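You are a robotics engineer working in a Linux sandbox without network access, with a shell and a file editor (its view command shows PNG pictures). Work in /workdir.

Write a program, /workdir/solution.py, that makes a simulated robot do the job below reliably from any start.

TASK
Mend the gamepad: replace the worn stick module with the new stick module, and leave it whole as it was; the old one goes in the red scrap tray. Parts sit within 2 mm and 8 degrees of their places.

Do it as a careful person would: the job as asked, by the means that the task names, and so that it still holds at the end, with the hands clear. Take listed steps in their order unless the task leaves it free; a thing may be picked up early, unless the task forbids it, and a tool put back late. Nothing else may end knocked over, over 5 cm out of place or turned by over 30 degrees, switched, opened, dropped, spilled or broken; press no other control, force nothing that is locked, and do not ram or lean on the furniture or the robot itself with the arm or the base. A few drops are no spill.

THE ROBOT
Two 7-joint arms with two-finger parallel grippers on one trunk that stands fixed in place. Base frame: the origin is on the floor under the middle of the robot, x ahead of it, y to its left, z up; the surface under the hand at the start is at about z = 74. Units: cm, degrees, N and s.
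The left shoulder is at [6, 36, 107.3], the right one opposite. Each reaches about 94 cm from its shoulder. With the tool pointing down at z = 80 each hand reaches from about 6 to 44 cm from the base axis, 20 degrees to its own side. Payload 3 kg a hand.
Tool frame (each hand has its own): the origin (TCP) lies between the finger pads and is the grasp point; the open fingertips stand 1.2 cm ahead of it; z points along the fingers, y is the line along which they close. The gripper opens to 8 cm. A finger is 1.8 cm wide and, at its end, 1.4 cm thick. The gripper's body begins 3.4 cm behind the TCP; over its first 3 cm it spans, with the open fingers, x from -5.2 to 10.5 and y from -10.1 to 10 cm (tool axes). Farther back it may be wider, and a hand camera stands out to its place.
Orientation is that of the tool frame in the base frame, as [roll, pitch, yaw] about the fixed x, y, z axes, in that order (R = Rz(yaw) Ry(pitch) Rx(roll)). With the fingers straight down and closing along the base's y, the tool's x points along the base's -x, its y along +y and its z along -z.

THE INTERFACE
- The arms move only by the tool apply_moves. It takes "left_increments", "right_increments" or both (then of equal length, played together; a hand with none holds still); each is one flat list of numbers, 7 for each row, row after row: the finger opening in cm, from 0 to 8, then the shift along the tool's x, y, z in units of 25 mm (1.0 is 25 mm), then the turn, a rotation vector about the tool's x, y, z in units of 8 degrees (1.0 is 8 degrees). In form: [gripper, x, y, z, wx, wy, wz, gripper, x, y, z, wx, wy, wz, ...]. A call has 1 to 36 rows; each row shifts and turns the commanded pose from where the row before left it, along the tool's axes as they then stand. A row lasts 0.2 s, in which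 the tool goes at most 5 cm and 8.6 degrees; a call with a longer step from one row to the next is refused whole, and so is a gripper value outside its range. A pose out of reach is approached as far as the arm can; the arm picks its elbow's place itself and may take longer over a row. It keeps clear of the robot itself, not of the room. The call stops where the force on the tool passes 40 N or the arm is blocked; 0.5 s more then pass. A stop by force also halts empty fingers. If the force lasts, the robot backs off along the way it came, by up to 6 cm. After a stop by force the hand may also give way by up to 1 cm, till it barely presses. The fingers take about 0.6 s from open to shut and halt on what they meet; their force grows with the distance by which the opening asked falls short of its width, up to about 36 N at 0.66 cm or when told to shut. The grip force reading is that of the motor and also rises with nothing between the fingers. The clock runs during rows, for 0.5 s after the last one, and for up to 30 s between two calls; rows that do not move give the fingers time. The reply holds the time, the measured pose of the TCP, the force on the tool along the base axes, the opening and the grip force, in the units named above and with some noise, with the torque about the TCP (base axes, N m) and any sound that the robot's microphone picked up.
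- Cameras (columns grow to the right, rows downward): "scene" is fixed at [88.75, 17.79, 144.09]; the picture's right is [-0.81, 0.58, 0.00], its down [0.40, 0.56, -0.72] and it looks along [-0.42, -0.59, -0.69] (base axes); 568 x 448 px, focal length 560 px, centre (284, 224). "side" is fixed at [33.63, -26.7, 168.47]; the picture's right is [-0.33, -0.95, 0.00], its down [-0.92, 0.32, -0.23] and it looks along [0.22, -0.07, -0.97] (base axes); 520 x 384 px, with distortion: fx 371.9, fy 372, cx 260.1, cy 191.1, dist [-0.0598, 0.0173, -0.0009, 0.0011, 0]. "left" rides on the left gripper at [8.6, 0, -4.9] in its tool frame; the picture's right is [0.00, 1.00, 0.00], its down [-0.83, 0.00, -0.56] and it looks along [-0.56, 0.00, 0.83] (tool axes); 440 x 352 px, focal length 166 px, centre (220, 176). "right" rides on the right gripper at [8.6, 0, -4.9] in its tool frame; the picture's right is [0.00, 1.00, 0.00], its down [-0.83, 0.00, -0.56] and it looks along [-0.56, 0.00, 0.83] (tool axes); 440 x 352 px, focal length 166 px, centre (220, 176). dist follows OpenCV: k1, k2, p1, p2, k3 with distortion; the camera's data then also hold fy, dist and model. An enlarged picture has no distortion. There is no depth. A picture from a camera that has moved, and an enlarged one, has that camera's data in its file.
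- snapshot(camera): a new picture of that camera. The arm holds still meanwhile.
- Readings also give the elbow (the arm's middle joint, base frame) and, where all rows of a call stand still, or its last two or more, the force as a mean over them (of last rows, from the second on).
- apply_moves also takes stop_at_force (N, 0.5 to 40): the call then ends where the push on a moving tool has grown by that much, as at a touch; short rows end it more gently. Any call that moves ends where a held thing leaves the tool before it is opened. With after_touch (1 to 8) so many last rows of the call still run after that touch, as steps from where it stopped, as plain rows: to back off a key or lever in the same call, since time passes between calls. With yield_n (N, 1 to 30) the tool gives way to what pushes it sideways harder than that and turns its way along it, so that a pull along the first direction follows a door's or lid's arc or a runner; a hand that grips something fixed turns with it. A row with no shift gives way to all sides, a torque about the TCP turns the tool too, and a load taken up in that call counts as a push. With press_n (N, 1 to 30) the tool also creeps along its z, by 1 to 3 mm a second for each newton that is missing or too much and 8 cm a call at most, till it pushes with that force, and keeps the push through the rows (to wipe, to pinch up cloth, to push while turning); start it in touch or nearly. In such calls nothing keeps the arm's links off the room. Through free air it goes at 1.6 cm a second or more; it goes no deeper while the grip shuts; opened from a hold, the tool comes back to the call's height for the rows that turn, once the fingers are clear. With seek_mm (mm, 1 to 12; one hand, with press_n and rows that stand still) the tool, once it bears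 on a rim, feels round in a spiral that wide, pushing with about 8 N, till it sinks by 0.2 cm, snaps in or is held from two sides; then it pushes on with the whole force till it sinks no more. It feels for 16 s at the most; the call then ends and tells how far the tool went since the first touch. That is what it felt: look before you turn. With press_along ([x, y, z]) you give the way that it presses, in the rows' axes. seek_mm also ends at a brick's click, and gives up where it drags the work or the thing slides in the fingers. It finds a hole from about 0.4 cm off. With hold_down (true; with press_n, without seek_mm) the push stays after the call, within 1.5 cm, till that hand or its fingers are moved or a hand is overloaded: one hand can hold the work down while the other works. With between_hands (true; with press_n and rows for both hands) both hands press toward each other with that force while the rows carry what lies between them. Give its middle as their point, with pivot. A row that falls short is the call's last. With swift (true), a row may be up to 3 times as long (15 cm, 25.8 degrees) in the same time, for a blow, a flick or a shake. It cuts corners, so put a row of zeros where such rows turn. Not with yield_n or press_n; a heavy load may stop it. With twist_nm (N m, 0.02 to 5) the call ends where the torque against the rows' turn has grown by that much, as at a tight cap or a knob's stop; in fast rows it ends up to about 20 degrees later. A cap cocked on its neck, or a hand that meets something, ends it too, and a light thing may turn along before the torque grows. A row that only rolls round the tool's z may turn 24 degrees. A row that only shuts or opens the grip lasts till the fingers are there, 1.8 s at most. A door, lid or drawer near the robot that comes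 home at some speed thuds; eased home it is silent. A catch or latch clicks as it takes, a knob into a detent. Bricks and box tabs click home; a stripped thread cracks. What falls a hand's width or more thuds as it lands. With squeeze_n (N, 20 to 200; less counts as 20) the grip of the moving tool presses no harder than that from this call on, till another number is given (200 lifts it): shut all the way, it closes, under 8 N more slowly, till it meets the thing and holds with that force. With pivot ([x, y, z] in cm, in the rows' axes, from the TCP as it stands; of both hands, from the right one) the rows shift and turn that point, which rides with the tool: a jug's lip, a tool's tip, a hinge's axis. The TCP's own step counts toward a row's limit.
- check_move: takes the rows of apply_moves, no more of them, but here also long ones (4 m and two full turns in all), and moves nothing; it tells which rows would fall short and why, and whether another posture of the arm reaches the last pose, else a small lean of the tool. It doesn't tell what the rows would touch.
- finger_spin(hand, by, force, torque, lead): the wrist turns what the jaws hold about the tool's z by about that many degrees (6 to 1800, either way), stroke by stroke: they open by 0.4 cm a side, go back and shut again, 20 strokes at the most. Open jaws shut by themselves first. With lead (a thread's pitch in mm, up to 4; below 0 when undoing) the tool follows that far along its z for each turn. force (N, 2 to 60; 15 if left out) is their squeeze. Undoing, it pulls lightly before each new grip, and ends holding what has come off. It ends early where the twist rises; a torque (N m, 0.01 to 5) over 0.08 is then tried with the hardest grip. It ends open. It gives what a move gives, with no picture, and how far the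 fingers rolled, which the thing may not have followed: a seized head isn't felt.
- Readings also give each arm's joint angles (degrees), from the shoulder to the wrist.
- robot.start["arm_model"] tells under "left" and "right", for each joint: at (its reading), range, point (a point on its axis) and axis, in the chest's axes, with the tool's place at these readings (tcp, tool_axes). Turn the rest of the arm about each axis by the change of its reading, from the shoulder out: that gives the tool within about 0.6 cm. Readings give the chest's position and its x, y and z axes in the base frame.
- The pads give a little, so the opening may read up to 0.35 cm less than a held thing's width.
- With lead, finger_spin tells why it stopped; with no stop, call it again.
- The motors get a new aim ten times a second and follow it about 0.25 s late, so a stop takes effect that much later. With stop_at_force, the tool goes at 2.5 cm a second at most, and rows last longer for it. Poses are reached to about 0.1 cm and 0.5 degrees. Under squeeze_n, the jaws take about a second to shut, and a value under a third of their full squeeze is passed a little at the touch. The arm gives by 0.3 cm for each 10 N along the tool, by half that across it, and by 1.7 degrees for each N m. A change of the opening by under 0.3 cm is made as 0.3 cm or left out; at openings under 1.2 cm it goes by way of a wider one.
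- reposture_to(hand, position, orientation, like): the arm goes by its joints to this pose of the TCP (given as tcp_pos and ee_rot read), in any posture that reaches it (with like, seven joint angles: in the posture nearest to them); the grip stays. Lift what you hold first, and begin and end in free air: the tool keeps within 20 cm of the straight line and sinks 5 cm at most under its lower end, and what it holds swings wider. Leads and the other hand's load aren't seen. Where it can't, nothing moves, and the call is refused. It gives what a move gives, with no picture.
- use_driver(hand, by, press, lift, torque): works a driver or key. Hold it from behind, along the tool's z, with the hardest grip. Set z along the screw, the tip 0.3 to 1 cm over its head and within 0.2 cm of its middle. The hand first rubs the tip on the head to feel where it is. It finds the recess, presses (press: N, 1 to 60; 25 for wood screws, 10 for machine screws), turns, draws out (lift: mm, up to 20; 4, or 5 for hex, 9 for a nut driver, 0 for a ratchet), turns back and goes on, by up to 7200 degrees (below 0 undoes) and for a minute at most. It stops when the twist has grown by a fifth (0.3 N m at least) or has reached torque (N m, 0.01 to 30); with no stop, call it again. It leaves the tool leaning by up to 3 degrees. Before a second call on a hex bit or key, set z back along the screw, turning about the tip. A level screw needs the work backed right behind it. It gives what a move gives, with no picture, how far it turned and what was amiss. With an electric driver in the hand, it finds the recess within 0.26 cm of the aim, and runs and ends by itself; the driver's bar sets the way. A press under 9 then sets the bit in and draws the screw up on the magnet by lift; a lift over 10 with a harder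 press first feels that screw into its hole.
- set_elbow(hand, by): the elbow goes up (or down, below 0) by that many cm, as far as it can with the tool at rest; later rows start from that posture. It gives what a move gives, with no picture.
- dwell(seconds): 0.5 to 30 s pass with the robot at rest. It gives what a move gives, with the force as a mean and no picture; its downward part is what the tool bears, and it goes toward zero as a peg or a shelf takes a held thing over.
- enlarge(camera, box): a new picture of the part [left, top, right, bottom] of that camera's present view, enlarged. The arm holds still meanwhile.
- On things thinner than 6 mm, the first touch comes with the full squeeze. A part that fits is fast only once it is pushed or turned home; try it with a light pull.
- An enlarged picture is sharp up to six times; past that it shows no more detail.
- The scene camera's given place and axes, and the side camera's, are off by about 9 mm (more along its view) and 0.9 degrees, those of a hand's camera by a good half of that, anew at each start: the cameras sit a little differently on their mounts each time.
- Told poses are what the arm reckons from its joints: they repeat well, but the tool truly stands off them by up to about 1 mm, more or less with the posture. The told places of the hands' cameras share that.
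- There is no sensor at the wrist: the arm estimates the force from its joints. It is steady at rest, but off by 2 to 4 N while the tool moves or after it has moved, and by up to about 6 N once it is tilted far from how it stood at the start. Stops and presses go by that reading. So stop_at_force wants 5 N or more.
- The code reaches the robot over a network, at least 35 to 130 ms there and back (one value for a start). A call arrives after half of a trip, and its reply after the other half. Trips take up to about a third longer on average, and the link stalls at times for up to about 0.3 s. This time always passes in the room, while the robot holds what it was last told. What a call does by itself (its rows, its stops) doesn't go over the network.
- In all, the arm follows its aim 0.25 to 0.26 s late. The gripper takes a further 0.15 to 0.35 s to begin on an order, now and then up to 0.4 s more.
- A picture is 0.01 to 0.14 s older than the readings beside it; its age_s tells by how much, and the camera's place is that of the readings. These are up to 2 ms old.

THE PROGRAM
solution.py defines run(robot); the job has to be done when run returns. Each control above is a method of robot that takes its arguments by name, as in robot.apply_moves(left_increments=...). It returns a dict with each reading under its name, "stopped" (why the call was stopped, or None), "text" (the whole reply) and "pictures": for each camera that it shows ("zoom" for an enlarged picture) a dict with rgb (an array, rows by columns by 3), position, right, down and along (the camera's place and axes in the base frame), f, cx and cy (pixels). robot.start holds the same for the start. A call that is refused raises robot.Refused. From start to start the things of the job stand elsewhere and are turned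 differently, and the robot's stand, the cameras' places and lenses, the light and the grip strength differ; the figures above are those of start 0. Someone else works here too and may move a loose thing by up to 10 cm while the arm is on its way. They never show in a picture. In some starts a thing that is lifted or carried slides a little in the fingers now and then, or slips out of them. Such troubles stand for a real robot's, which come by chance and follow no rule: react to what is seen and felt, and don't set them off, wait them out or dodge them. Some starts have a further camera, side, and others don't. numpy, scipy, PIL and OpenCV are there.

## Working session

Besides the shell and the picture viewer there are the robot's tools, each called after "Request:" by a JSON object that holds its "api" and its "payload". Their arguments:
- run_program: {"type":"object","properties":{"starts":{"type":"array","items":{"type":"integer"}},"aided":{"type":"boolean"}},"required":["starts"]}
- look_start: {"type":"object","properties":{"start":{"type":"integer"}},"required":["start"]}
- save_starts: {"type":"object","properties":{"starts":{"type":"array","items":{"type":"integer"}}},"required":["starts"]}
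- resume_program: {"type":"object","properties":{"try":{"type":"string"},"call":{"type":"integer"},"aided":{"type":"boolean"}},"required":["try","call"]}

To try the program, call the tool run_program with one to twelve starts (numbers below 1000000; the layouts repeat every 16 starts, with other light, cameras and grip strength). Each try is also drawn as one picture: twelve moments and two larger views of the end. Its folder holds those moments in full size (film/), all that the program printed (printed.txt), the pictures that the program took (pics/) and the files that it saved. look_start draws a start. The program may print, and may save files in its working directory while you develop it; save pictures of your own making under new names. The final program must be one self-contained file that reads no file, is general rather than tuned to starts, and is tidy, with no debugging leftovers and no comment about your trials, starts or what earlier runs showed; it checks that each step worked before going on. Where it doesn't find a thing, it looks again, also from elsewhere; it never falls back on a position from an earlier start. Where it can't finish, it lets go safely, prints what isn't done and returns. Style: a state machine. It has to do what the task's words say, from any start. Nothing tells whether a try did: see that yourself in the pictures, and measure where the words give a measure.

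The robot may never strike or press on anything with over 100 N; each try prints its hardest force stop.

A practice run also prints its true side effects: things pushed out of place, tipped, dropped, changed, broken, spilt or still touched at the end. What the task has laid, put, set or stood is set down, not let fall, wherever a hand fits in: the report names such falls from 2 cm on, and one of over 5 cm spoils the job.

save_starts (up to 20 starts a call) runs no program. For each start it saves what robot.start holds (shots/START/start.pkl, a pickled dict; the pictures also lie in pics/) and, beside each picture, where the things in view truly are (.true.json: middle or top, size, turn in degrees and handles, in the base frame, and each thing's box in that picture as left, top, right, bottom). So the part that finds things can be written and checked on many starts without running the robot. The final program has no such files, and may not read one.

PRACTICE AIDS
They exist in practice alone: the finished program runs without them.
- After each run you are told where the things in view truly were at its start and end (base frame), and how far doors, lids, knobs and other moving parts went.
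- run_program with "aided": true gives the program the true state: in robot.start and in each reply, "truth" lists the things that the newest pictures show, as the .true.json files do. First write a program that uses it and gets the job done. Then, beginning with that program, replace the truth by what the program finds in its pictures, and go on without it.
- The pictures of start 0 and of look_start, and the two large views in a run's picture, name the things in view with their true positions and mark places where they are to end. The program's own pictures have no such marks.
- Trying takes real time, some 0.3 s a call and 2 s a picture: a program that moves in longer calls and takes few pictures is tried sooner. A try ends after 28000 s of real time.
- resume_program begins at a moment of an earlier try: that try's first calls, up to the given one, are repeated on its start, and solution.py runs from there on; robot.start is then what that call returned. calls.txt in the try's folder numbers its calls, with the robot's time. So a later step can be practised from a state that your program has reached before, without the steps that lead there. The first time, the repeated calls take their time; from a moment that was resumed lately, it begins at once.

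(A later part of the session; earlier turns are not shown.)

```bash
cd /workdir; ls; ls dev; cat dev/base.py; cat runs/023_start0/printed.txt | head -60
```

```text
dev
pics
runs
shots
solution.py
start0
base.py
cols.py
fit0.py
fit1.py
mont.py
top.py
import numpy as np, cv2, pickle
from scipy.spatial.transform import Rotation as Rot

def Rof(rpy): return Rot.from_euler('xyz', rpy, degrees=True).as_matrix()
def down(yaw, lean=0.0):
    # tool x points along heading yaw+180 ; lean>0 tips the fingers toward heading yaw
    return Rot.from_euler('z', yaw, degrees=True).as_matrix() @ Rot.from_euler('y', -lean, degrees=True).as_matrix() @ np.diag([-1.,1,-1])
class Arm:
    def __init__(s, robot, side):
        s.robot=robot; s.side=side; s.last=robot.start; s.grip=8.0
        s.sync()
    def sync(s):
        s.p=np.array(s.last[s.side+'_tcp_pos']); s.R=Rof(s.last[s.side+'_ee_rot'])
    @property
    def pos(s): return np.array(s.last[s.side+'_tcp_pos'])
    def rows(s,p,R,grip,step=3.0,turn=7.0):
        p=np.array(p,float)
        rv=Rot.from_matrix(s.R.T@R).as_rotvec()
        n=int(max(1,np.ceil(np.linalg.norm(p-s.p)/step),np.ceil(np.degrees(np.linalg.norm(rv))/turn)))
        out=[]; Rc=s.R.copy()
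        for i in range(n):
            out.append([grip,*(Rc.T@(p-s.p)/n/2.5),*(np.degrees(rv)/n/8)])
            Rc=Rc@Rot.from_rotvec(rv/n).as_matrix()
        return out
    def send(s,rows,**k):
        for i in range(0,len(rows),36):
            r=s.robot.apply_moves(**{s.side+'_increments':[float(v) for row in rows[i:i+36] for v in row]},**k)
            s.last=r
            if r['stopped']: break
        return r
    def go(s,p=None,R=None,grip=None,step=3.0,turn=7.0,still=0,**k):
        p=s.p if p is None else np.array(p,float); R=s.R if R is None else R
        if grip is not None: s.grip=grip
        r=s.send(s.rows(p,R,s.grip,step,turn)+[[s.grip,0,0,0,0,0,0]]*still,**k)
        if r['stopped'] or 'press_n' in k: s.sync()
        else: s.p,s.R=p,R
        return r
def show(r,side='right',tag=''):
    print(tag, r['clock'], r[side+'_tcp_pos'], r[side+'_ee_rot'], 'F',r[side+'_force'], 'w',r[side+'_width'], r[side+'_finger_force'], r['stopped'], list(r.get('pictures',{})))
def tr(r,names=('gamepad shell','faceplate','thumb cap','direction disc','module')):
    for t in r.get('truth',[]):
        if any(n in t['name'] for n in names): print('     T',t['name'],t.get('centre'),t.get('yaw'),t.get('tilt'),t.get('foot_top_z'))
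def first(r): 
    L=r['text'].split('\n'); return [l for l in L if not l.startswith(('left','right_','chest','clock','right j'))]
def zoom(robot,A,P,half,side='right'):
    p=np.array(A.last[side+'_tcp_pos']); R=Rof(A.last[side+'_ee_rot'])
    c=R.T@(np.array(P)-p)-np.array([8.6,0,-4.9])
    x=c[1]; y=c@np.array([-.827,0,-.562]); z=c@np.array([-.562,0,.827])
    u=220+166.3*x/z; v=176+166.3*y/z; h=half*166.3/z
    return robot.enlarge(camera=side,box=[max(0,u-h*1.25),max(0,v-h),min(440,u+h*1.25),min(352,v+h)])
def S(r,tag=''):
    show(r,tag=tag); f=first(r)
    if f: print('      >>',f)
def heard(r): return [l for l in r['text'].split('\n') if l.startswith('heard')]
def Q(r,tag=''):
    print(tag, r['right_tcp_pos'], r['right_ee_rot'], 'F',r['right_force'], 'w',r['right_width'], 'STOP' if r['stopped'] else '', heard(r))
def exact(A,p,R=None,n=3):
    R=A.R if R is None else R
    p=np.array(p,float); A.go(p,R,step=1.0,still=1)
    for i in range(n):
        e=p-A.pos; Rm=Rof(A.last['right_ee_rot'])
        if np.linalg.norm(e)<0.02 and np.linalg.norm(Rot.from_matrix(R@Rm.T).as_rotvec())<0.003: break
        A.go(A.p+e,R@Rm.T@A.R,still=1)
    return A.last
def tolerance(robot,A,zseat,zup,offs,name):
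    Z=np.array([0,0,1.])
    c=A.pos.copy(); c[2]=0; R0=A.R.copy()
    for dx,dy in offs:
        q=c+R0@[dx,dy,0]
        print('--- offset',dx,dy)
        Q(exact(A,q+Z*zup,R0),'above')
        r=A.go(A.p+Z*(zseat-0.4-zup),step=0.15,stop_at_force=8); Q(r,'touch')
        r=A.go(still=6,press_n=18); Q(r,'press')
        tr(robot.snapshot(camera='side'),('shell',name))
        low=r['right_tcp_pos'][2]
        r=A.go(A.p+Z*(zup-low),step=0.2); Q(r,'lift')
        tr(robot.snapshot(camera='side'),('shell',name))
        if low<zseat+0.15: c=A.pos.copy(); c[2]=0
def ramp(robot,A,ztouch,name):
    Z=np.array([0,0,1.])
    Q(A.go(A.p+Z*(ztouch-A.pos[2]),step=0.15,still=2),'start')
    for i in range(26):
        r=A.go(A.p-Z*0.07,still=3); print(round(A.p[2],2),r['right_tcp_pos'][2],r.get('right_mean force'),heard(r),r['stopped'])
        if heard(r) or r['right_force'][2]>34: break
    tr(robot.snapshot(camera='side'),('shell',name))
def tol2(robot,A,zdet,zup,offs,name):
    Z=np.array([0,0,1.])
    c=A.pos.copy(); c[2]=0; R0=A.R.copy()
    for dx,dy in offs:
        q=c+R0@[dx,dy,0]
        A.sync()
        r=exact(A,q+Z*zup,R0); a=R0.T@(A.pos-c)
        r=A.go(A.p+Z*(zdet-0.2-zup),step=0.1,still=2,stop_at_force=7); b=R0.T@(A.pos-c)
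        low=r['right_tcp_pos'][2]
        print('want',dx,dy,'above',a[:2].round(2),'end',b[:2].round(2),'z-det',round(low-zdet,2),r['right_force'],heard(r),'STOP' if r['stopped'] else '')
        if low<zdet+0.1: c=A.pos.copy(); c[2]=0
        r=A.go(A.p+Z*(zup-low+0.2),step=0.2)
    tr(robot.snapshot(camera='side'),('shell',name))
OFFS=[(0,0),(0.06,0),(-0.06,0),(0,0.06),(0,-0.06),(0.1,0),(-0.1,0),(0,0.1),(0,-0.1),(0.15,0),(-0.15,0),(0,0.15),(0,-0.15),(0.22,0),(0,0.22),(0,0)]
def tol3(robot,A,zdet,zup,offs,name,f=8,mm=3):
    Z=np.array([0,0,1.])
    c=A.pos.copy(); c[2]=0; R0=A.R.copy(); Y=down(np.degrees(np.arctan2(-R0[1,0],-R0[0,0])))
    for dx,dy in offs:
        q=c+Y@[dx,dy,0]
        A.sync()
        r=exact(A,q+Z*zup,R0); a=Y.T@(A.pos-c)
        r=A.go(A.p+Z*(zdet-0.2-zup),step=0.1,still=2,stop_at_force=7); b=Y.T@(A.pos-c)
        low=r['right_tcp_pos'][2]
        print('want',dx,dy,'above',a[:2].round(2),'end',b[:2].round(2),'z-det',round(low-zdet,2),r['right_force'],heard(r),'STOP' if r['stopped'] else '')
        if low>zdet+0.1:
            r=A.go(still=6,press_n=f); b=Y.T@(A.pos-c); low=r['right_tcp_pos'][2]
            print('     press',b[:2].round(2),'z-det',round(low-zdet,2),r['right_force'],heard(r))
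        if low>zdet+0.1:
            t=r['clock']
            r=A.go(still=3,press_n=f,seek_mm=mm); b=Y.T@(A.pos-c); low=r['right_tcp_pos'][2]
            print('     seek',round(r['clock']-t,1),b[:2].round(2),'z-det',round(low-zdet,2),r['right_force'],first(r))
            tr(robot.snapshot(camera='side'),('shell',))
        if low<zdet+0.1: c=A.pos.copy(); c[2]=0
        if low<zdet-0.07: print('snapped'); return
        r=A.go(A.p+Z*(zup-low+0.4),step=0.2)
VIEWS=[]
def view(robot,A,P,half,tag,yaw,h,back=0.0,side=0.0,lean=0.0):
    """camera h above P, `back` behind it"""
    R=down(yaw,lean); Y=down(yaw)
    cam=np.array(P,float)+Y@[back,side,-h]
    A.go(cam-R@[8.6,0,-4.8],R,still=2)
    r=zoom(robot,A,P,half)
    p=dict(r['pictures']['zoom']); p.update(tag=tag,tcp=A.last['right_tcp_pos'],rot=A.last['right_ee_rot'],width=A.last['right_width'],keys=list(r))
    VIEWS.append(p)
def dump(n): pickle.dump(VIEWS,open(n,'wb'))
left 6.3 [44.94, -40.04, 107.97] [-179.9, -0.1, -119.9] F [0.2, -0.5, -0.8] w 8.0 0.0 None []
[39.04, -21.94, 87.64] [45.3, 30.2, 14.1, 115.3, -14.9, 16.2, 4.7]
[1.5, 0, 3.6] {'stopped': None, 'text': 'every row is in reach', 'every row is in reach': '', 'truth': [{'name': 'gamepad shell', 'centre': [48.5, -26.6, 75.9], 'size': [15.7, 11.8, 3.8], 'yaw': -104.0, 'tilt': 0, 'foot_top_z': [74.0, 77.8]}, {'name': 'stick module', 'centre': [60.9, -18.2, 76.0], 'size': [2.0, 2.0, 2.8], 'yaw': -112.0, 'tilt': 0, 'foot_top_z': [74.6, 77.4]}, {'name': 'faceplate', 'centre': [50.5, -27.1, 76.8], 'size': [13.6, 5.4, 1.3], 'yaw': -104.0, 'tilt': 0, 'foot_top_z': [76.2, 77.5]}, {'name': 'thumb cap', 'centre': [50.0, -25.0, 78.1], 'size': [2.1, 2.1, 1.7], 'yaw': -104.0, 'tilt': 0, 'foot_top_z': [77.2, 78.9]}, {'name': 'thumb cap', 'centre': [49.1, -28.7, 78.1], 'size':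 [2.1, 2.1, 1.7], 'yaw': -104.0, 'tilt': 0, 'foot_top_z': [77.2, 78.9]}, {'name': 'direction disc', 'centre': [52.2, -22.6, 77.7], 'size': [2.4, 2.4, 0.9], 'yaw': -104.0, 'tilt': 0, 'foot_top_z': [77.2, 78.1]}, {'name': 'red scrap tray', 'top': [65.8, -31.8, 74.4], 'size': [7.6, 6.6], 'yaw': 56.0}, {'name': 'blue lead', 'centre': [41.2, 0.0, 74.3], 'corners': [[34.2, 1.6, 74.2], [34.4, -2.0, 74.2], [49.7, -2.4, 74.6], [49.7, 2.4, 74.6]], 'top_z': 74.6}, {'name': 'pink parts holder', 'centre': [60.9, -18.2, 74.5], 'size': [5.0, 5.0, 1.0], 'yaw': -112.0, 'tilt': 0, 'foot_top_z': [74.0, 75.0]}, {'name': 'blue plug', 'centre': [52.4, -2.4, 74.6], 'size': [2.1, 1.2, 3.9], 'yaw': -90.0, 'tilt': 90, 'foot_top_z': [74.0, 75.2]}, {'name': 'blue plug', 'centre': [52.4, 2.4, 74.6], 'size': [2.1, 1.2, 3.9], 'yaw': -90.0, 'tilt': 90, 'foot_top_z': [74.0, 75.2]}, {'name': 'red scrap tray', 'centre': [65.8, -31.8, 75.0], 'size': [8.5, 7.5, 2.0], 'yaw': -124.0, 'tilt': 0, 'foot_top_z': [74.0, 76.0]}, {'name': 'orange lead', 'centre': [41.2, 11.0, 74.3], 'corners': [[34.4, 12.4, 74.2], [34.3, 8.9, 74.2], [49.7, 8.6, 74.5], [49.7, 13.4, 74.5]], 'top_z': 74.6}, {'name': 'orange plug', 'centre': [52.4, 8.6, 74.5], 'size': [1.7, 1.1, 3.9], 'yaw': -90.0, 'tilt': 90, 'foot_top_z': [74.0, 75.1]}, {'name': 'orange plug', 'centre': [52.4, 13.4, 74.5], 'size': [1.7, 1.1, 3.9], 'yaw': -90.0, 'tilt': 90, 'foot_top_z': [74.0, 75.1]}], 'pictures': {}}
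[-1.9, -0.9, 3.5] {'stopped': None, 'text': 'every row is in reach', 'every row is in reach': '', 'truth': [{'name': 'gamepad shell', 'centre': [48.5, -26.6, 75.9], 'size': [15.7, 11.8, 3.8], 'yaw': -104.0, 'tilt': 0, 'foot_top_z': [74.0, 77.8]}, {'name': 'stick module', 'centre': [60.9, -18.2, 76.0], 'size': [2.0, 2.0, 2.8], 'yaw': -112.0, 'tilt': 0, 'foot_top_z': [74.6, 77.4]}, {'name': 'faceplate', 'centre': [50.5, -27.1, 76.8], 'size': [13.6, 5.4, 1.3], 'yaw': -104.0, 'tilt': 0, 'foot_top_z': [76.2, 77.5]}, {'name': 'thumb cap', 'centre': [50.0, -25.0, 78.1], 'size': [2.1, 2.1, 1.7], 'yaw': -104.0, 'tilt': 0, 'foot_top_z': [77.2, 78.9]}, {'name': 'thumb cap', 'centre': [49.1, -28.7, 78.1], 'size': [2.1, 2.1, 1.7], 'yaw': -104.0, 'tilt': 0, 'foot_top_z': [77.2, 78.9]}, {'name': 'direction disc', 'centre': [52.2, -22.6, 77.7], 'size': [2.4, 2.4, 0.9], 'yaw': -104.0, 'tilt': 0, 'foot_top_z': [77.2, 78.1]}, {'name': 'red scrap tray', 'top': [65.8, -31.8, 74.4], 'size': [7.6, 6.6], 'yaw': 56.0}, {'name': 'blue lead', 'centre': [41.2, 0.0, 74.3], 'corners': [[34.2, 1.6, 74.2], [34.4, -2.0, 74.2], [49.7, -2.4, 74.6], [49.7, 2.4, 74.6]], 'top_z': 74.6}, {'name': 'pink parts holder', 'centre': [60.9, -18.2, 74.5], 'size': [5.0, 5.0, 1.0], 'yaw': -112.0, 'tilt': 0, 'foot_top_z': [74.0, 75.0]}, {'name': 'blue plug', 'centre': [52.4, -2.4, 74.6], 'size': [2.1, 1.2, 3.9], 'yaw': -90.0, 'tilt': 90, 'foot_top_z': [74.0, 75.2]}, {'name': 'blue plug', 'centre': [52.4, 2.4, 74.6], 'size': [2.1, 1.2, 3.9], 'yaw': -90.0, 'tilt': 90, 'foot_top_z': [74.0, 75.2]}, {'name': 'red scrap tray', 'centre': [65.8, -31.8, 75.0], 'size': [8.5, 7.5, 2.0], 'yaw': -124.0, 'tilt': 0, 'foot_top_z': [74.0, 76.0]}, {'name': 'orange lead', 'centre': [41.2, 11.0, 74.3], 'corners': [[34.4, 12.4, 74.2], [34.3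, 8.9, 74.2], [49.7, 8.6, 74.5], [49.7, 13.4, 74.5]], 'top_z': 74.6}, {'name': 'orange plug', 'centre': [52.4, 8.6, 74.5], 'size': [1.7, 1.1, 3.9], 'yaw': -90.0, 'tilt': 90, 'foot_top_z': [74.0, 75.1]}, {'name': 'orange plug', 'centre': [52.4, 13.4, 74.5], 'size': [1.7, 1.1, 3.9], 'yaw': -90.0, 'tilt': 90, 'foot_top_z': [74.0, 75.1]}], 'pictures': {}}
[-4.8, 0.6, 4.5] {'stopped': None, 'text': 'every row is in reach', 'every row is in reach': '', 'truth': [{'name': 'gamepad shell', 'centre': [48.5, -26.6, 75.9], 'size': [15.7, 11.8, 3.8], 'yaw': -104.0, 'tilt': 0, 'foot_top_z': [74.0, 77.8]}, {'name': 'stick module', 'centre': [60.9, -18.2, 76.0], 'size': [2.0, 2.0, 2.8], 'yaw': -112.0, 'tilt': 0, 'foot_top_z': [74.6, 77.4]}, {'name': 'faceplate', 'centre': [50.5, -27.1, 76.8], 'size': [13.6, 5.4, 1.3], 'yaw': -104.0, 'tilt': 0, 'foot_top_z': [76.2, 77.5]}, {'name': 'thumb cap', 'centre': [50.0, -25.0, 78.1], 'size': [2.1, 2.1, 1.7], 'yaw': -104.0, 'tilt': 0, 'foot_top_z': [77.2, 78.9]}, {'name': 'thumb cap', 'centre': [49.1, -28.7, 78.1], 'size': [2.1, 2.1, 1.7], 'yaw': -104.0, 'tilt': 0, 'foot_top_z': [77.2, 78.9]}, {'name': 'direction disc', 'centre': [52.2, -22.6, 77.7], 'size': [2.4, 2.4, 0.9], 'yaw': -104.0, 'tilt': 0, 'foot_top_z': [77.2, 78.1]}, {'name': 'red scrap tray', 'top': [65.8, -31.8, 74.4], 'size': [7.6, 6.6], 'yaw': 56.0}, {'name': 'blue lead', 'centre': [41.2, 0.0, 74.3], 'corners': [[34.2, 1.6, 74.2], [34.4, -2.0, 74.2], [49.7, -2.4, 74.6], [49.7, 2.4, 74.6]], 'top_z': 74.6}, {'name': 'pink parts holder', 'centre': [60.9, -18.2, 74.5], 'size': [5.0, 5.0, 1.0], 'yaw': -112.0, 'tilt': 0, 'foot_top_z': [74.0, 75.0]}, {'name': 'blue plug', 'centre': [52.4, -2.4, 74.6], 'size': [2.1, 1.2, 3.9], 'yaw': -90.0, 'tilt': 90, 'foot_top_z': [74.0, 75.2]}, {'name':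 'blue plug', 'centre': [52.4, 2.4, 74.6], 'size': [2.1, 1.2, 3.9], 'yaw': -90.0, 'tilt': 90, 'foot_top_z': [74.0, 75.2]}, {'name': 'red scrap tray', 'centre': [65.8, -31.8, 75.0], 'size': [8.5, 7.5, 2.0], 'yaw': -124.0, 'tilt': 0, 'foot_top_z': [74.0, 76.0]}, {'name': 'orange lead', 'centre': [41.2, 11.0, 74.3], 'corners': [[34.4, 12.4, 74.2], [34.3, 8.9, 74.2], [49.7, 8.6, 74.5], [49.7, 13.4, 74.5]], 'top_z': 74.6}, {'name': 'orange plug', 'centre': [52.4, 8.6, 74.5], 'size': [1.7, 1.1, 3.9], 'yaw': -90.0, 'tilt': 90, 'foot_top_z': [74.0, 75.1]}, {'name': 'orange plug', 'centre': [52.4, 13.4, 74.5], 'size': [1.7, 1.1, 3.9], 'yaw': -90.0, 'tilt': 90, 'foot_top_z': [74.0, 75.1]}], 'pictures': {}}
[-6, -5, 4.5] {'stopped': None, 'text': 'right hand would fall short: row 9, 10 (row 9: the arm would meet the other arm; short by 1.7 cm and 2.0 degrees; no clear posture reaches the last pose from here; it does with the tool turned by [11.0, 11.0, 0.0] degrees about the base axes)', 'right hand would fall short': 'row 9, 10 (row 9: the arm would meet the other arm; short by 1.7 cm and 2.0 degrees; no clear posture reaches the last pose from here; it does with the tool turned by [11.0, 11.0, 0.0] degrees about the base axes)', 'truth': [{'name': 'gamepad shell', 'centre': [48.5, -26.6, 75.9], 'size': [15.7, 11.8, 3.8], 'yaw': -104.0, 'tilt': 0, 'foot_top_z': [74.0, 77.8]}, {'name': 'stick module', 'centre': [60.9, -18.2, 76.0], 'size': [2.0, 2.0, 2.8], 'yaw': -112.0, 'tilt': 0, 'foot_top_z': [74.6, 77.4]}, {'name': 'faceplate', 'centre': [50.5, -27.1, 76.8], 'size': [13.6, 5.4, 1.3], 'yaw': -104.0, 'tilt': 0, 'foot_top_z': [76.2, 77.5]}, {'name': 'thumb cap', 'centre': [50.0, -25.0, 78.1], 'size': [2.1, 2.1, 1.7], 'yaw': -104.0, 'tilt': 0, 'foot_top_z': [77.2, 78.9]}, {'name':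 'thumb cap', 'centre': [49.1, -28.7, 78.1], 'size': [2.1, 2.1, 1.7], 'yaw': -104.0, 'tilt': 0, 'foot_top_z': [77.2, 78.9]}, {'name': 'direction disc', 'centre': [52.2, -22.6, 77.7], 'size': [2.4, 2.4, 0.9], 'yaw': -104.0, 'tilt': 0, 'foot_top_z': [77.2, 78.1]}, {'name': 'red scrap tray', 'top': [65.8, -31.8, 74.4], 'size': [7.6, 6.6], 'yaw': 56.0}, {'name': 'blue lead', 'centre': [41.2, 0.0, 74.3], 'corners': [[34.2, 1.6, 74.2], [34.4, -2.0, 74.2], [49.7, -2.4, 74.6], [49.7, 2.4, 74.6]], 'top_z': 74.6}, {'name': 'pink parts holder', 'centre': [60.9, -18.2, 74.5], 'size': [5.0, 5.0, 1.0], 'yaw': -112.0, 'tilt': 0, 'foot_top_z': [74.0, 75.0]}, {'name': 'blue plug', 'centre': [52.4, -2.4, 74.6], 'size': [2.1, 1.2, 3.9], 'yaw': -90.0, 'tilt': 90, 'foot_top_z': [74.0, 75.2]}, {'name': 'blue plug', 'centre': [52.4, 2.4, 74.6], 'size': [2.1, 1.2, 3.9], 'yaw': -90.0, 'tilt': 90, 'foot_top_z': [74.0, 75.2]}, {'name': 'red scrap tray', 'centre': [65.8, -31.8, 75.0], 'size': [8.5, 7.5, 2.0], 'yaw': -124.0, 'tilt': 0, 'foot_top_z': [74.0, 76.0]}, {'name': 'orange lead', 'centre': [41.2, 11.0, 74.3], 'corners': [[34.4, 12.4, 74.2], [34.3, 8.9, 74.2], [49.7, 8.6, 74.5], [49.7, 13.4, 74.5]], 'top_z': 74.6}, {'name': 'orange plug', 'centre': [52.4, 8.6, 74.5], 'size': [1.7, 1.1, 3.9], 'yaw': -90.0, 'tilt': 90, 'foot_top_z': [74.0, 75.1]}, {'name': 'orange plug', 'centre': [52.4, 13.4, 74.5], 'size': [1.7, 1.1, 3.9], 'yaw': -90.0, 'tilt': 90, 'foot_top_z': [74.0, 75.1]}], 'pictures': {}}
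```

```bash
cd /workdir; cat dev/fit0.py; cat dev/fit1.py; cat solution.py | tail -60
```

```text
import pickle,numpy as np,cv2,sys
from scipy.spatial.transform import Rotation as Rot
from scipy.optimize import least_squares
from scipy.spatial import ConvexHull
np.set_printoptions(precision=3,suppress=True,linewidth=200)
def ring(a,b,r,z,at=(0,0),n=8):
    t=(np.arange(4*n)+.5)*np.pi/2/n
    c,s=np.cos(t),np.sin(t)
    return np.c_[at[0]+np.sign(c)*(a-r)+r*c, at[1]+np.sign(s)*(b-r)+r*s, np.full(4*n,z)]
def prism(a,b,r,z0,z1,at=(0,0),bev=0.):
    return np.vstack([ring(a,b,r,z0,at),ring(a,b,r,z1-bev,at),ring(a-bev,b-bev,max(r-bev,0),z1,at)])
def cyl(r,z0,z1,at=(0,0),bev=0.): return prism(r,r,r,z0,z1,at,bev)
CUE=dict(teal=(-1,1,0),light=(0,0,1),dark=(0,-1,0),grey=(-1,0,.5),green=(-.5,1,-.5),brown=(1,-.5,-.5),red=(1,-1,0),pink=(0,-1,1),shell=(-1,0,0))
class View:
    def __init__(s,p,usetcp=False):
        s.raw=p['rgb']; s.rgb=cv2.GaussianBlur(p['rgb'].astype('f4'),(0,0),0.8); s.o=np.array(p['position']); s.A=Rot.from_matrix(np.array([p['right'],p['down'],p['along']])).as_matrix()
        if usetcp:
            R=Rot.from_euler('xyz',p['rot'],degrees=True).as_matrix(); s.o=np.array(p['tcp'])+R@[8.6,0,-4.76]
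            s.A=np.array([[0,1,0],[-.827,0,-.5622],[-.5622,0,.827]])@R.T
        s.f=p['f']; s.c=np.array([p['cx'],p['cy']])-.5
    def cam(s,P,m): return ((P-s.o)@s.A.T-m[:3])@Rot.from_rotvec(m[3:]).as_matrix()
    def proj(s,P,m):
        c=s.cam(P,m); return s.c+s.f*c[:,:2]/c[:,2:]
def place(P,q): return P@Rot.from_euler('z',q[3]).as_matrix().T+q[:3]
def inside(hull,pts,margin):
    e=np.roll(hull,-1,0)-hull; n=np.c_[e[:,1],-e[:,0]]/(np.linalg.norm(e,axis=1)[:,None]+1e-9)
    return (((pts[:,None]-hull[None])*n[None]).sum(2)<margin).all(1)
def outline(model,q,v,m,gap=4):
    sol=[(g,cue,S) for g,(cue,Ss) in enumerate(model) for S in Ss]
    px=[v.proj(place(S,q),m) for _,_,S in sol]; idx=[ConvexHull(p).vertices for p in px]
    off=np.cumsum([0]+[len(S) for _,_,S in sol]); out=[]
    for k,(g,cue,S) in enumerate(sol):
        if cue is None: continue
        i=idx[k]; j=np.roll(i,-1); e=px[k][j]-px[k][i]; L=np.linalg.norm(e,axis=1); cum=np.r_[0,np.cumsum(L)]
        s=np.arange(0,cum[-1],max(gap,cum[-1]/150)); a=np.searchsorted(cum,s,'right')-1; t=(s-cum[a])/L[a]
        p=px[k][i[a]]+e[a]*t[:,None]; n=np.c_[e[a,1],-e[a,0]]/L[a,None]
        ok=(p>6).all(1)&(p<np.array(v.rgb.shape[1::-1])-7).all(1)
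        for k2,(g2,_,_) in enumerate(sol):
            if k2!=k and g2>=g: ok&=~inside(px[k2][idx[k2]],p,0 if g2==g else 3)
        out.append((off[k]+i[a][ok],off[k]+j[a][ok],t[ok],p[ok],n[ok],np.tile(CUE[cue],(ok.sum(),1)),np.full(ok.sum(),g)))
    return [np.concatenate(x) for x in zip(*out)]
def edges(v,p,n,cue,reach):
    step=max(.5,reach/12); K=int(reach/step)+1; d=int(np.ceil(2.5/step)); s=np.arange(-K-d,K+d+1)*step
    xy=(p[:,None]+n[:,None]*s[None,:,None]).astype('f4')
    c=cv2.remap(v.rgb,xy[...,0],xy[...,1],cv2.INTER_LINEAR,borderMode=cv2.BORDER_REPLICATE)
    u=(np.log(c+6)*cue[:,None]).sum(2); drop=np.clip((u[:,:-2*d]-u[:,2*d:])/.35,0,1)
    g=np.linalg.norm(c[:,2:]-c[:,:-2],axis=2)[:,d-1:len(s)-d-1]; s=s[d:-d]
    k=np.argmax(g*drop*np.exp(-.5*(s/reach)**2),1); r=np.arange(len(k)); kk=np.clip(k,1,len(s)-2)
    a,b,c_=g[r,kk-1],g[r,kk],g[r,kk+1]
    sub=np.clip(.5*(a-c_)/np.minimum(a-2*b+c_,-1e-3),-1,1)
    return s[kk]+sub*step, drop[r,k]*(k==kk)
def allv(model): return np.vstack([S for _,Ss in model for S in Ss])
def bundle(sets,dims,free,m,freecam=True,reaches=(.6,.4,.2,.1,.08,.08),freez=()):
    """sets: list of (builder, q, views)"""
    dims=dict(dims); qs=[np.array(s[1],float) for s in sets]; m=m.copy()
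    for it,rc in enumerate(reaches):
        obs=[]
        for k,(b,_,vs) in enumerate(sets):
            mod=b(dims)
            for v in vs:
                sc=v.f/v.cam(qs[k][None,:3],m)[0,2]
                i,j,t,p,n,cue,g=outline(mod,qs[k],v,m); o,w=edges(v,p,n,cue,max(2.5,rc*sc))
                obs.append((k,v,i,j,t[:,None],p+n*o[:,None],n,w,sc,g))
        fr=free if it>=2 else []
        def un(x):
            d=dict(dims); d.update(zip(fr,x[6+4*len(sets):])); return x[:6],x[6:6+4*len(sets)].reshape(-1,4),d
        x0=np.r_[m,np.concatenate(qs),[dims[f] for f in fr]]
        def res(x,split=False):
            mm,Q,d=un(x); Vs=[place(allv(s[0](d)),Q[k]) for k,s in enumerate(sets)]; r=[]
            for k,v,i,j,t,tp,n,w,sc,g in obs:
                px=v.proj(Vs[k],mm); e=((px[i]*(1-t)+px[j]*t-tp)*n).sum(1)/sc
                r.append(e if split else e*w)
            if split: return r
            return np.concatenate(r+[(mm-m)*(1e-3 if freecam else 1e3),[(Q[k,2]-sets[k][1][2])*(1e-3 if k in freez else 1e3) for k in range(len(sets))],(x-x0)*.02])
        x=least_squares(res,x0,loss='cauchy',f_scale=max(.015,rc/5),max_nfev=8,x_scale='jac').x
        m,Q,dims=un(x); qs=list(Q)
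    R=res(x,True)
    return m,qs,dims,obs,R
def draw(obs,R,name,cols=6,sc=1):
    ims=[]
    for (k,v,i,j,t,tp,n,w,s,g),e in zip(obs,R):
        im=np.ascontiguousarray(v.raw.copy())
        for p,ww,ee in zip(tp,w,e):
            cv2.circle(im,tuple(np.round(p).astype(int).tolist()),1,(0,255,0) if ww>.5 and abs(ee)<.04 else (255,0,0) if ww>.5 else (0,0,255),-1)
        ims.append(cv2.resize(im,None,fx=sc,fy=sc,interpolation=cv2.INTER_AREA))
    while len(ims)%cols: ims.append(ims[0]*0)
    cv2.imwrite(name,np.vstack([np.hstack(ims[i:i+cols]) for i in range(0,len(ims),cols)])[...,::-1])
D=dict(pa=6.8,pb=2.7,pr=.9,pbev=.08,cf=1.05,cfz=.12,ch=.9,chz=.8,cbev=.08,ctop=1.7,dr=1.2,dtop=.9,bu=4.8,bv=.6,bd=1.05,br=.42,bz=.3,cu=1.9,cv=-.9,du=-4.8,dv=.6,
 ma=1.,mz=1.4,mbev=.06,mr=.08,la=3.25,lb=.72,lv=1.5,lu=0.,hr=.7,h2=.35,sa=7.2,sb=3.1,sr=1.2,sbev=.15,ta=4.25,tb=3.75,tr=.8,tz=2.,ha=2.5,hrr=.35)
def cap(d,z=0,at=(0,0)): return [cyl(d['cf'],z,z+d['cfz'],at),cyl(.5,z,z+1,at),cyl(d['ch'],z+d['chz'],z+d['ctop'],at,d['cbev'])]
def disc(d,z=0,at=(0,0)): return [cyl(d['dr'],z,z+d['dtop'],at,.05)]
def plate(d,z): return [('light',[prism(d['pa'],d['pb'],d['pr'],z,z+1,bev=d['pbev'])]),('dark',[cyl(d['br'],z+1,z+1+d['bz'],(d['bu']+a*d['bd'],d['bv']+b*d['bd']),.05) for a,b in ((1,0),(0,1),(-1,0),(0,-1))])]
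def full(d): return plate(d,2.2)+[('grey',disc(d,3.2,(d['du'],d['dv']))),('teal',cap(d,3.2,(d['cu'],d['cv']))+cap(d,3.2,(-d['cu'],d['cv'])))]
def bare(d): return plate(d,0)+[('dark',[cyl(d['hr'],.99,1,(s*d['cu'],d['cv'])) for s in (1,-1)]+[cyl(d['h2'],.99,1,(d['du'],d['dv']))])]
def body(d,z0,z,at): return prism(d['ma'],d['ma'],d['mr'],z0,z+d['mz'],at,d['mbev'])
def opened(d):
    L,R=(-d['cu'],d['cv']),(d['cu'],d['cv'])
    return [('shell',[prism(d['sa'],d['sb'],d['sr'],.1,2.2,bev=d['sbev'])]),(None,[prism(1.6,3,1.4,0,3,(s*6.2,-5.7)) for s in (1,-1)]+[prism(1.6,.4,.1,1,2,(s*4.2,3.3)) for s in (1,-1)]),('green',[prism(d['la'],d['lb'],.01,2.2,2.201,(d['lu'],d['lv']))]),('brown',[body(d,2.2,1.4,L)]),('green',[body(d,2.2,1.4,R)]),(None,[cyl(.4,2.8,4.2,a) for a in (L,R)])]
def holder(d): return [('pink',[prism(d['ha'],d['ha'],d['hrr'],0,1,bev=.05)]),(None,[cyl(1.45,1,2),cyl(.4,2,3.4)])]
def newmod(d): return [('green',[body(d,1.0,.6,(0,0))]),(None,[cyl(.4,2,3.4)])]
def tray(d): return [('red',[prism(d['ta'],d['tb'],d['tr'],0,d['tz'],bev=.08)])]
if __name__=='__main__':
  for usetcp in (False,True):
    F=[View(p,usetcp) for p in pickle.load(open('runs/017_start0/v_full.pkl','rb'))]
    r=np.radians
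    m,qs,d,obs,R=bundle([(full,[50.45,-27.1,74,r(-104)],F[:18])],D,[],np.zeros(6),reaches=(.9,.6,.4,.2,.1))
    print(m[:3],np.degrees(m[3:]),qs,np.median(np.abs(np.concatenate(R))))
    m,qs,d,obs,R=bundle([(full,qs[0],F[:18])],D,'pr pbev cf cfz ch chz cbev dr bu bv bd br bz'.split(),m,reaches=(.3,.3,.3,.2,.1,.08,.08))
    print(m[:3],np.degrees(m[3:]),qs,np.median(np.abs(np.concatenate(R))),{k:round(v,3) for k,v in d.items() if v!=D[k]})
    draw(obs,R,'/tmp/a.png',6,.7)
    for k,v in enumerate(F[:18]):
        _,q,_,_,RR=bundle([(full,qs[0],[v])],d,[],m,False,(.15,.08)); e=q[0]-qs[0]; print(k,e[:2],np.degrees(e[3]).round(2),np.median(np.abs(RR[0])).round(3))
from fit0 import *
import fit0
D.update(pr=1.0,pbev=.07,cf=1.04,cfz=.08,ch=.94,chz=.8,cbev=.08,dr=1.19,bd=.95,br=.43,bz=.245)
r=np.radians
M=np.array([[0,1,0],[-.827,0,-.5622],[-.5622,0,.827]])
def mk(p,mode):
    v=View(p,mode==1)
    if mode==2: v.o=np.array(p['tcp'])+v.A.T@M@[8.6,0,-4.76]
    return v
for mode in (0,1,2):
    F=[mk(p,mode) for p in pickle.load(open('runs/017_start0/v_full.pkl','rb'))]
    m,qs,d,obs,R=bundle([(full,[50.48,-27.1,74,-1.81],F[:18])],D,[],np.array([0,0,.4,.002,-.005,.003]),reaches=(.2,.1,.08))
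    E=[]
    for k,v in enumerate(F[:18]):
        _,q,_,_,RR=bundle([(full,qs[0],[v])],d,[],m,False,(.15,.08)); E.append(q[0]-qs[0])
    print(mode,m[:3],np.degrees(m[3:]),np.median(np.abs(np.concatenate(R))),np.std(E,0))
    if mode==1: m1=m
mode=1;m=m1
F=[mk(p,mode) for p in pickle.load(open('runs/017_start0/v_full.pkl','rb'))]
O=[mk(p,mode) for p in pickle.load(open('runs/018_start0/v_open.pkl','rb'))]
OB=[];RR=[]
def go(b,q,vs,free):
    _,qs,d,obs,R=bundle([(b,q,vs)],D,[],m,False,(.8,.5,.3))
    _,qs,d,obs,R=bundle([(b,qs[0],vs)],D,free.split(),m,False,(.4,.4,.4,.3,.2,.1,.08,.08))
    print(qs[0][:3],np.degrees(qs[0][3]),np.median(np.abs(np.concatenate(R))),{k:float(round(v,3)) for k,v in d.items() if v!=D[k]})
    for v in vs:
        _,q,_,_,_=bundle([(b,qs[0],[v])],d,[],m,False,(.15,.08)); e=q[0]-qs[0]; print('   ',e[:2],np.degrees(e[3]).round(2),end='')
    print(); OB.extend(obs); RR.extend(R)
go(opened,[50.57,-26.65,74,r(-105)],O[:10],'ma mz mbev la lb lv lu sa sb sr sbev')
go(bare,[54.1,-44.1,74,r(-105)],O[10:13],'hr h2')
go(lambda d:[('teal',cap(d))],[42,-40,74,0],O[13:17],'cf cfz ch chz cbev ctop')
go(lambda d:[('grey',disc(d))],[40,-48,74,0],O[17:19],'dr dtop')
go(newmod,[60.9,-18.2,74,r(-112)],F[18:22],'ma mz mbev')
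go(holder,[60.9,-18.2,74,r(-112)],F[18:22],'ha hrr')
go(tray,[65.8,-31.8,74,r(56)],F[22:],'ta tb tr')
draw(OB,RR,'/tmp/a.png',6,.7)
        r=A.go(A.p-Z*0.07,still=3); print(round(A.p[2],2),r['right_tcp_pos'][2],r.get('right_mean force'),heard(r),r['stopped'])
        if heard(r) or r['right_force'][2]>34: break
    tr(robot.snapshot(camera='side'),('shell',name))
def tol2(robot,A,zdet,zup,offs,name):
    Z=np.array([0,0,1.])
    c=A.pos.copy(); c[2]=0; R0=A.R.copy()
    for dx,dy in offs:
        q=c+R0@[dx,dy,0]
        A.sync()
        r=exact(A,q+Z*zup,R0); a=R0.T@(A.pos-c)
        r=A.go(A.p+Z*(zdet-0.2-zup),step=0.1,still=2,stop_at_force=7); b=R0.T@(A.pos-c)
        low=r['right_tcp_pos'][2]
        print('want',dx,dy,'above',a[:2].round(2),'end',b[:2].round(2),'z-det',round(low-zdet,2),r['right_force'],heard(r),'STOP' if r['stopped'] else '')
        if low<zdet+0.1: c=A.pos.copy(); c[2]=0
        r=A.go(A.p+Z*(zup-low+0.2),step=0.2)
    tr(robot.snapshot(camera='side'),('shell',name))
OFFS=[(0,0),(0.06,0),(-0.06,0),(0,0.06),(0,-0.06),(0.1,0),(-0.1,0),(0,0.1),(0,-0.1),(0.15,0),(-0.15,0),(0,0.15),(0,-0.15),(0.22,0),(0,0.22),(0,0)]
def tol3(robot,A,zdet,zup,offs,name,f=8,mm=3):
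    Z=np.array([0,0,1.])
    c=A.pos.copy(); c[2]=0; R0=A.R.copy(); Y=down(np.degrees(np.arctan2(-R0[1,0],-R0[0,0])))
    for dx,dy in offs:
        q=c+Y@[dx,dy,0]
        A.sync()
        r=exact(A,q+Z*zup,R0); a=Y.T@(A.pos-c)
        r=A.go(A.p+Z*(zdet-0.2-zup),step=0.1,still=2,stop_at_force=7); b=Y.T@(A.pos-c)
        low=r['right_tcp_pos'][2]
        print('want',dx,dy,'above',a[:2].round(2),'end',b[:2].round(2),'z-det',round(low-zdet,2),r['right_force'],heard(r),'STOP' if r['stopped'] else '')
        if low>zdet+0.1:
            r=A.go(still=6,press_n=f); b=Y.T@(A.pos-c); low=r['right_tcp_pos'][2]
            print('     press',b[:2].round(2),'z-det',round(low-zdet,2),r['right_force'],heard(r))
        if low>zdet+0.1:
            t=r['clock']
            r=A.go(still=3,press_n=f,seek_mm=mm); b=Y.T@(A.pos-c); low=r['right_tcp_pos'][2]
            print('     seek',round(r['clock']-t,1),b[:2].round(2),'z-det',round(low-zdet,2),r['right_force'],first(r))
            tr(robot.snapshot(camera='side'),('shell',))
        if low<zdet+0.1: c=A.pos.copy(); c[2]=0
        if low<zdet-0.07: print('snapped'); return
        r=A.go(A.p+Z*(zup-low+0.4),step=0.2)
VIEWS=[]
def view(robot,A,P,half,tag,yaw,h,back=0.0,side=0.0,lean=0.0):
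    """camera h above P, `back` behind it"""
    R=down(yaw,lean); Y=down(yaw)
    cam=np.array(P,float)+Y@[back,side,-h]
    A.go(cam-R@[8.6,0,-4.8],R,still=2)
    r=zoom(robot,A,P,half)
    p=dict(r['pictures']['zoom']); p.update(tag=tag,tcp=A.last['right_tcp_pos'],rot=A.last['right_ee_rot'],width=A.last['right_width'],keys=list(r))
    VIEWS.append(p)
def dump(n): pickle.dump(VIEWS,open(n,'wb'))
def run(robot):
    A=Arm(robot,'right'); L=Arm(robot,'left')
    O=np.array([45,-28,84.])
    def W(psi,p): return O+Rot.from_euler('z',psi,degrees=True).as_matrix()@p
    L.go([45,0,108])
    A.go([45,-40,108],down(60))
    psi=-90
    S(L.go(W(psi,[-6.1,-5.9,3.6]),down(psi+25,20)),'left'); print(L.last['left_tcp_pos'],L.last['left_joint angles'])
    for p,a in (([1.5,0,3.6],0),([-1.9,-.9,3.5],10),([-4.8,.6,4.5],40),([-6,-5,4.5],0)):
        rows=A.rows(W(psi,p),down(psi+180+a),4)
        r=robot.check_move(right_increments=[float(v) for row in rows for v in row])
        print(p,{k:v for k,v in r.items()})
```

```bash
cd /workdir; ls shots/0 shots/0/pics; ls runs; cat dev/mont.py; python dev/mont.py /tmp/m.png 4 0.8 $(for i in 0 1 2 3 4 5 6 7 8 9 10 11 12 13 14 15; do echo shots/$i/pics/*scene.png; done)
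```

```text
shots/0:
pics
start.pkl

shots/0/pics:
000_left.json
000_left.png
000_left.true.json
000_right.json
000_right.png
000_right.true.json
000_scene.json
000_scene.png
000_scene.true.json
000_side.json
000_side.png
000_side.true.json
002_start0
003_start0
004_start0
005_start0
006_start0
007_start0
008_start0
009_start0
010_start0
011_start0
012_start0
013_start0
014_start0
015_start0
016_start0
017_start0
018_start0
020_start16
020_start17
020_start18
020_start19
020_start20
020_start21
020_start22
020_start23
020_start24
020_start25
020_start26
020_start27
021_start0
022_start0
023_start0
import sys
from PIL import Image, ImageDraw
# mont.py out cols scale files...
out,cols,sc=sys.argv[1],int(sys.argv[2]),float(sys.argv[3]); fs=sys.argv[4:]
ims=[Image.open(f).convert('RGB') for f in fs]
ims=[i.resize((int(i.width*sc),int(i.height*sc)),Image.BICUBIC) for i in ims]
w=max(i.width for i in ims);h=max(i.height for i in ims)
M=Image.new('RGB',(w*cols,h*((len(ims)+cols-1)//cols)))
for k,(i,f) in enumerate(zip(ims,fs)):
    M.paste(i,((k%cols)*w,(k//cols)*h)); ImageDraw.Draw(M).text(((k%cols)*w+3,(k//cols)*h+3),f.split('/')[-1],fill=(255,255,0))
M.save(out)
```

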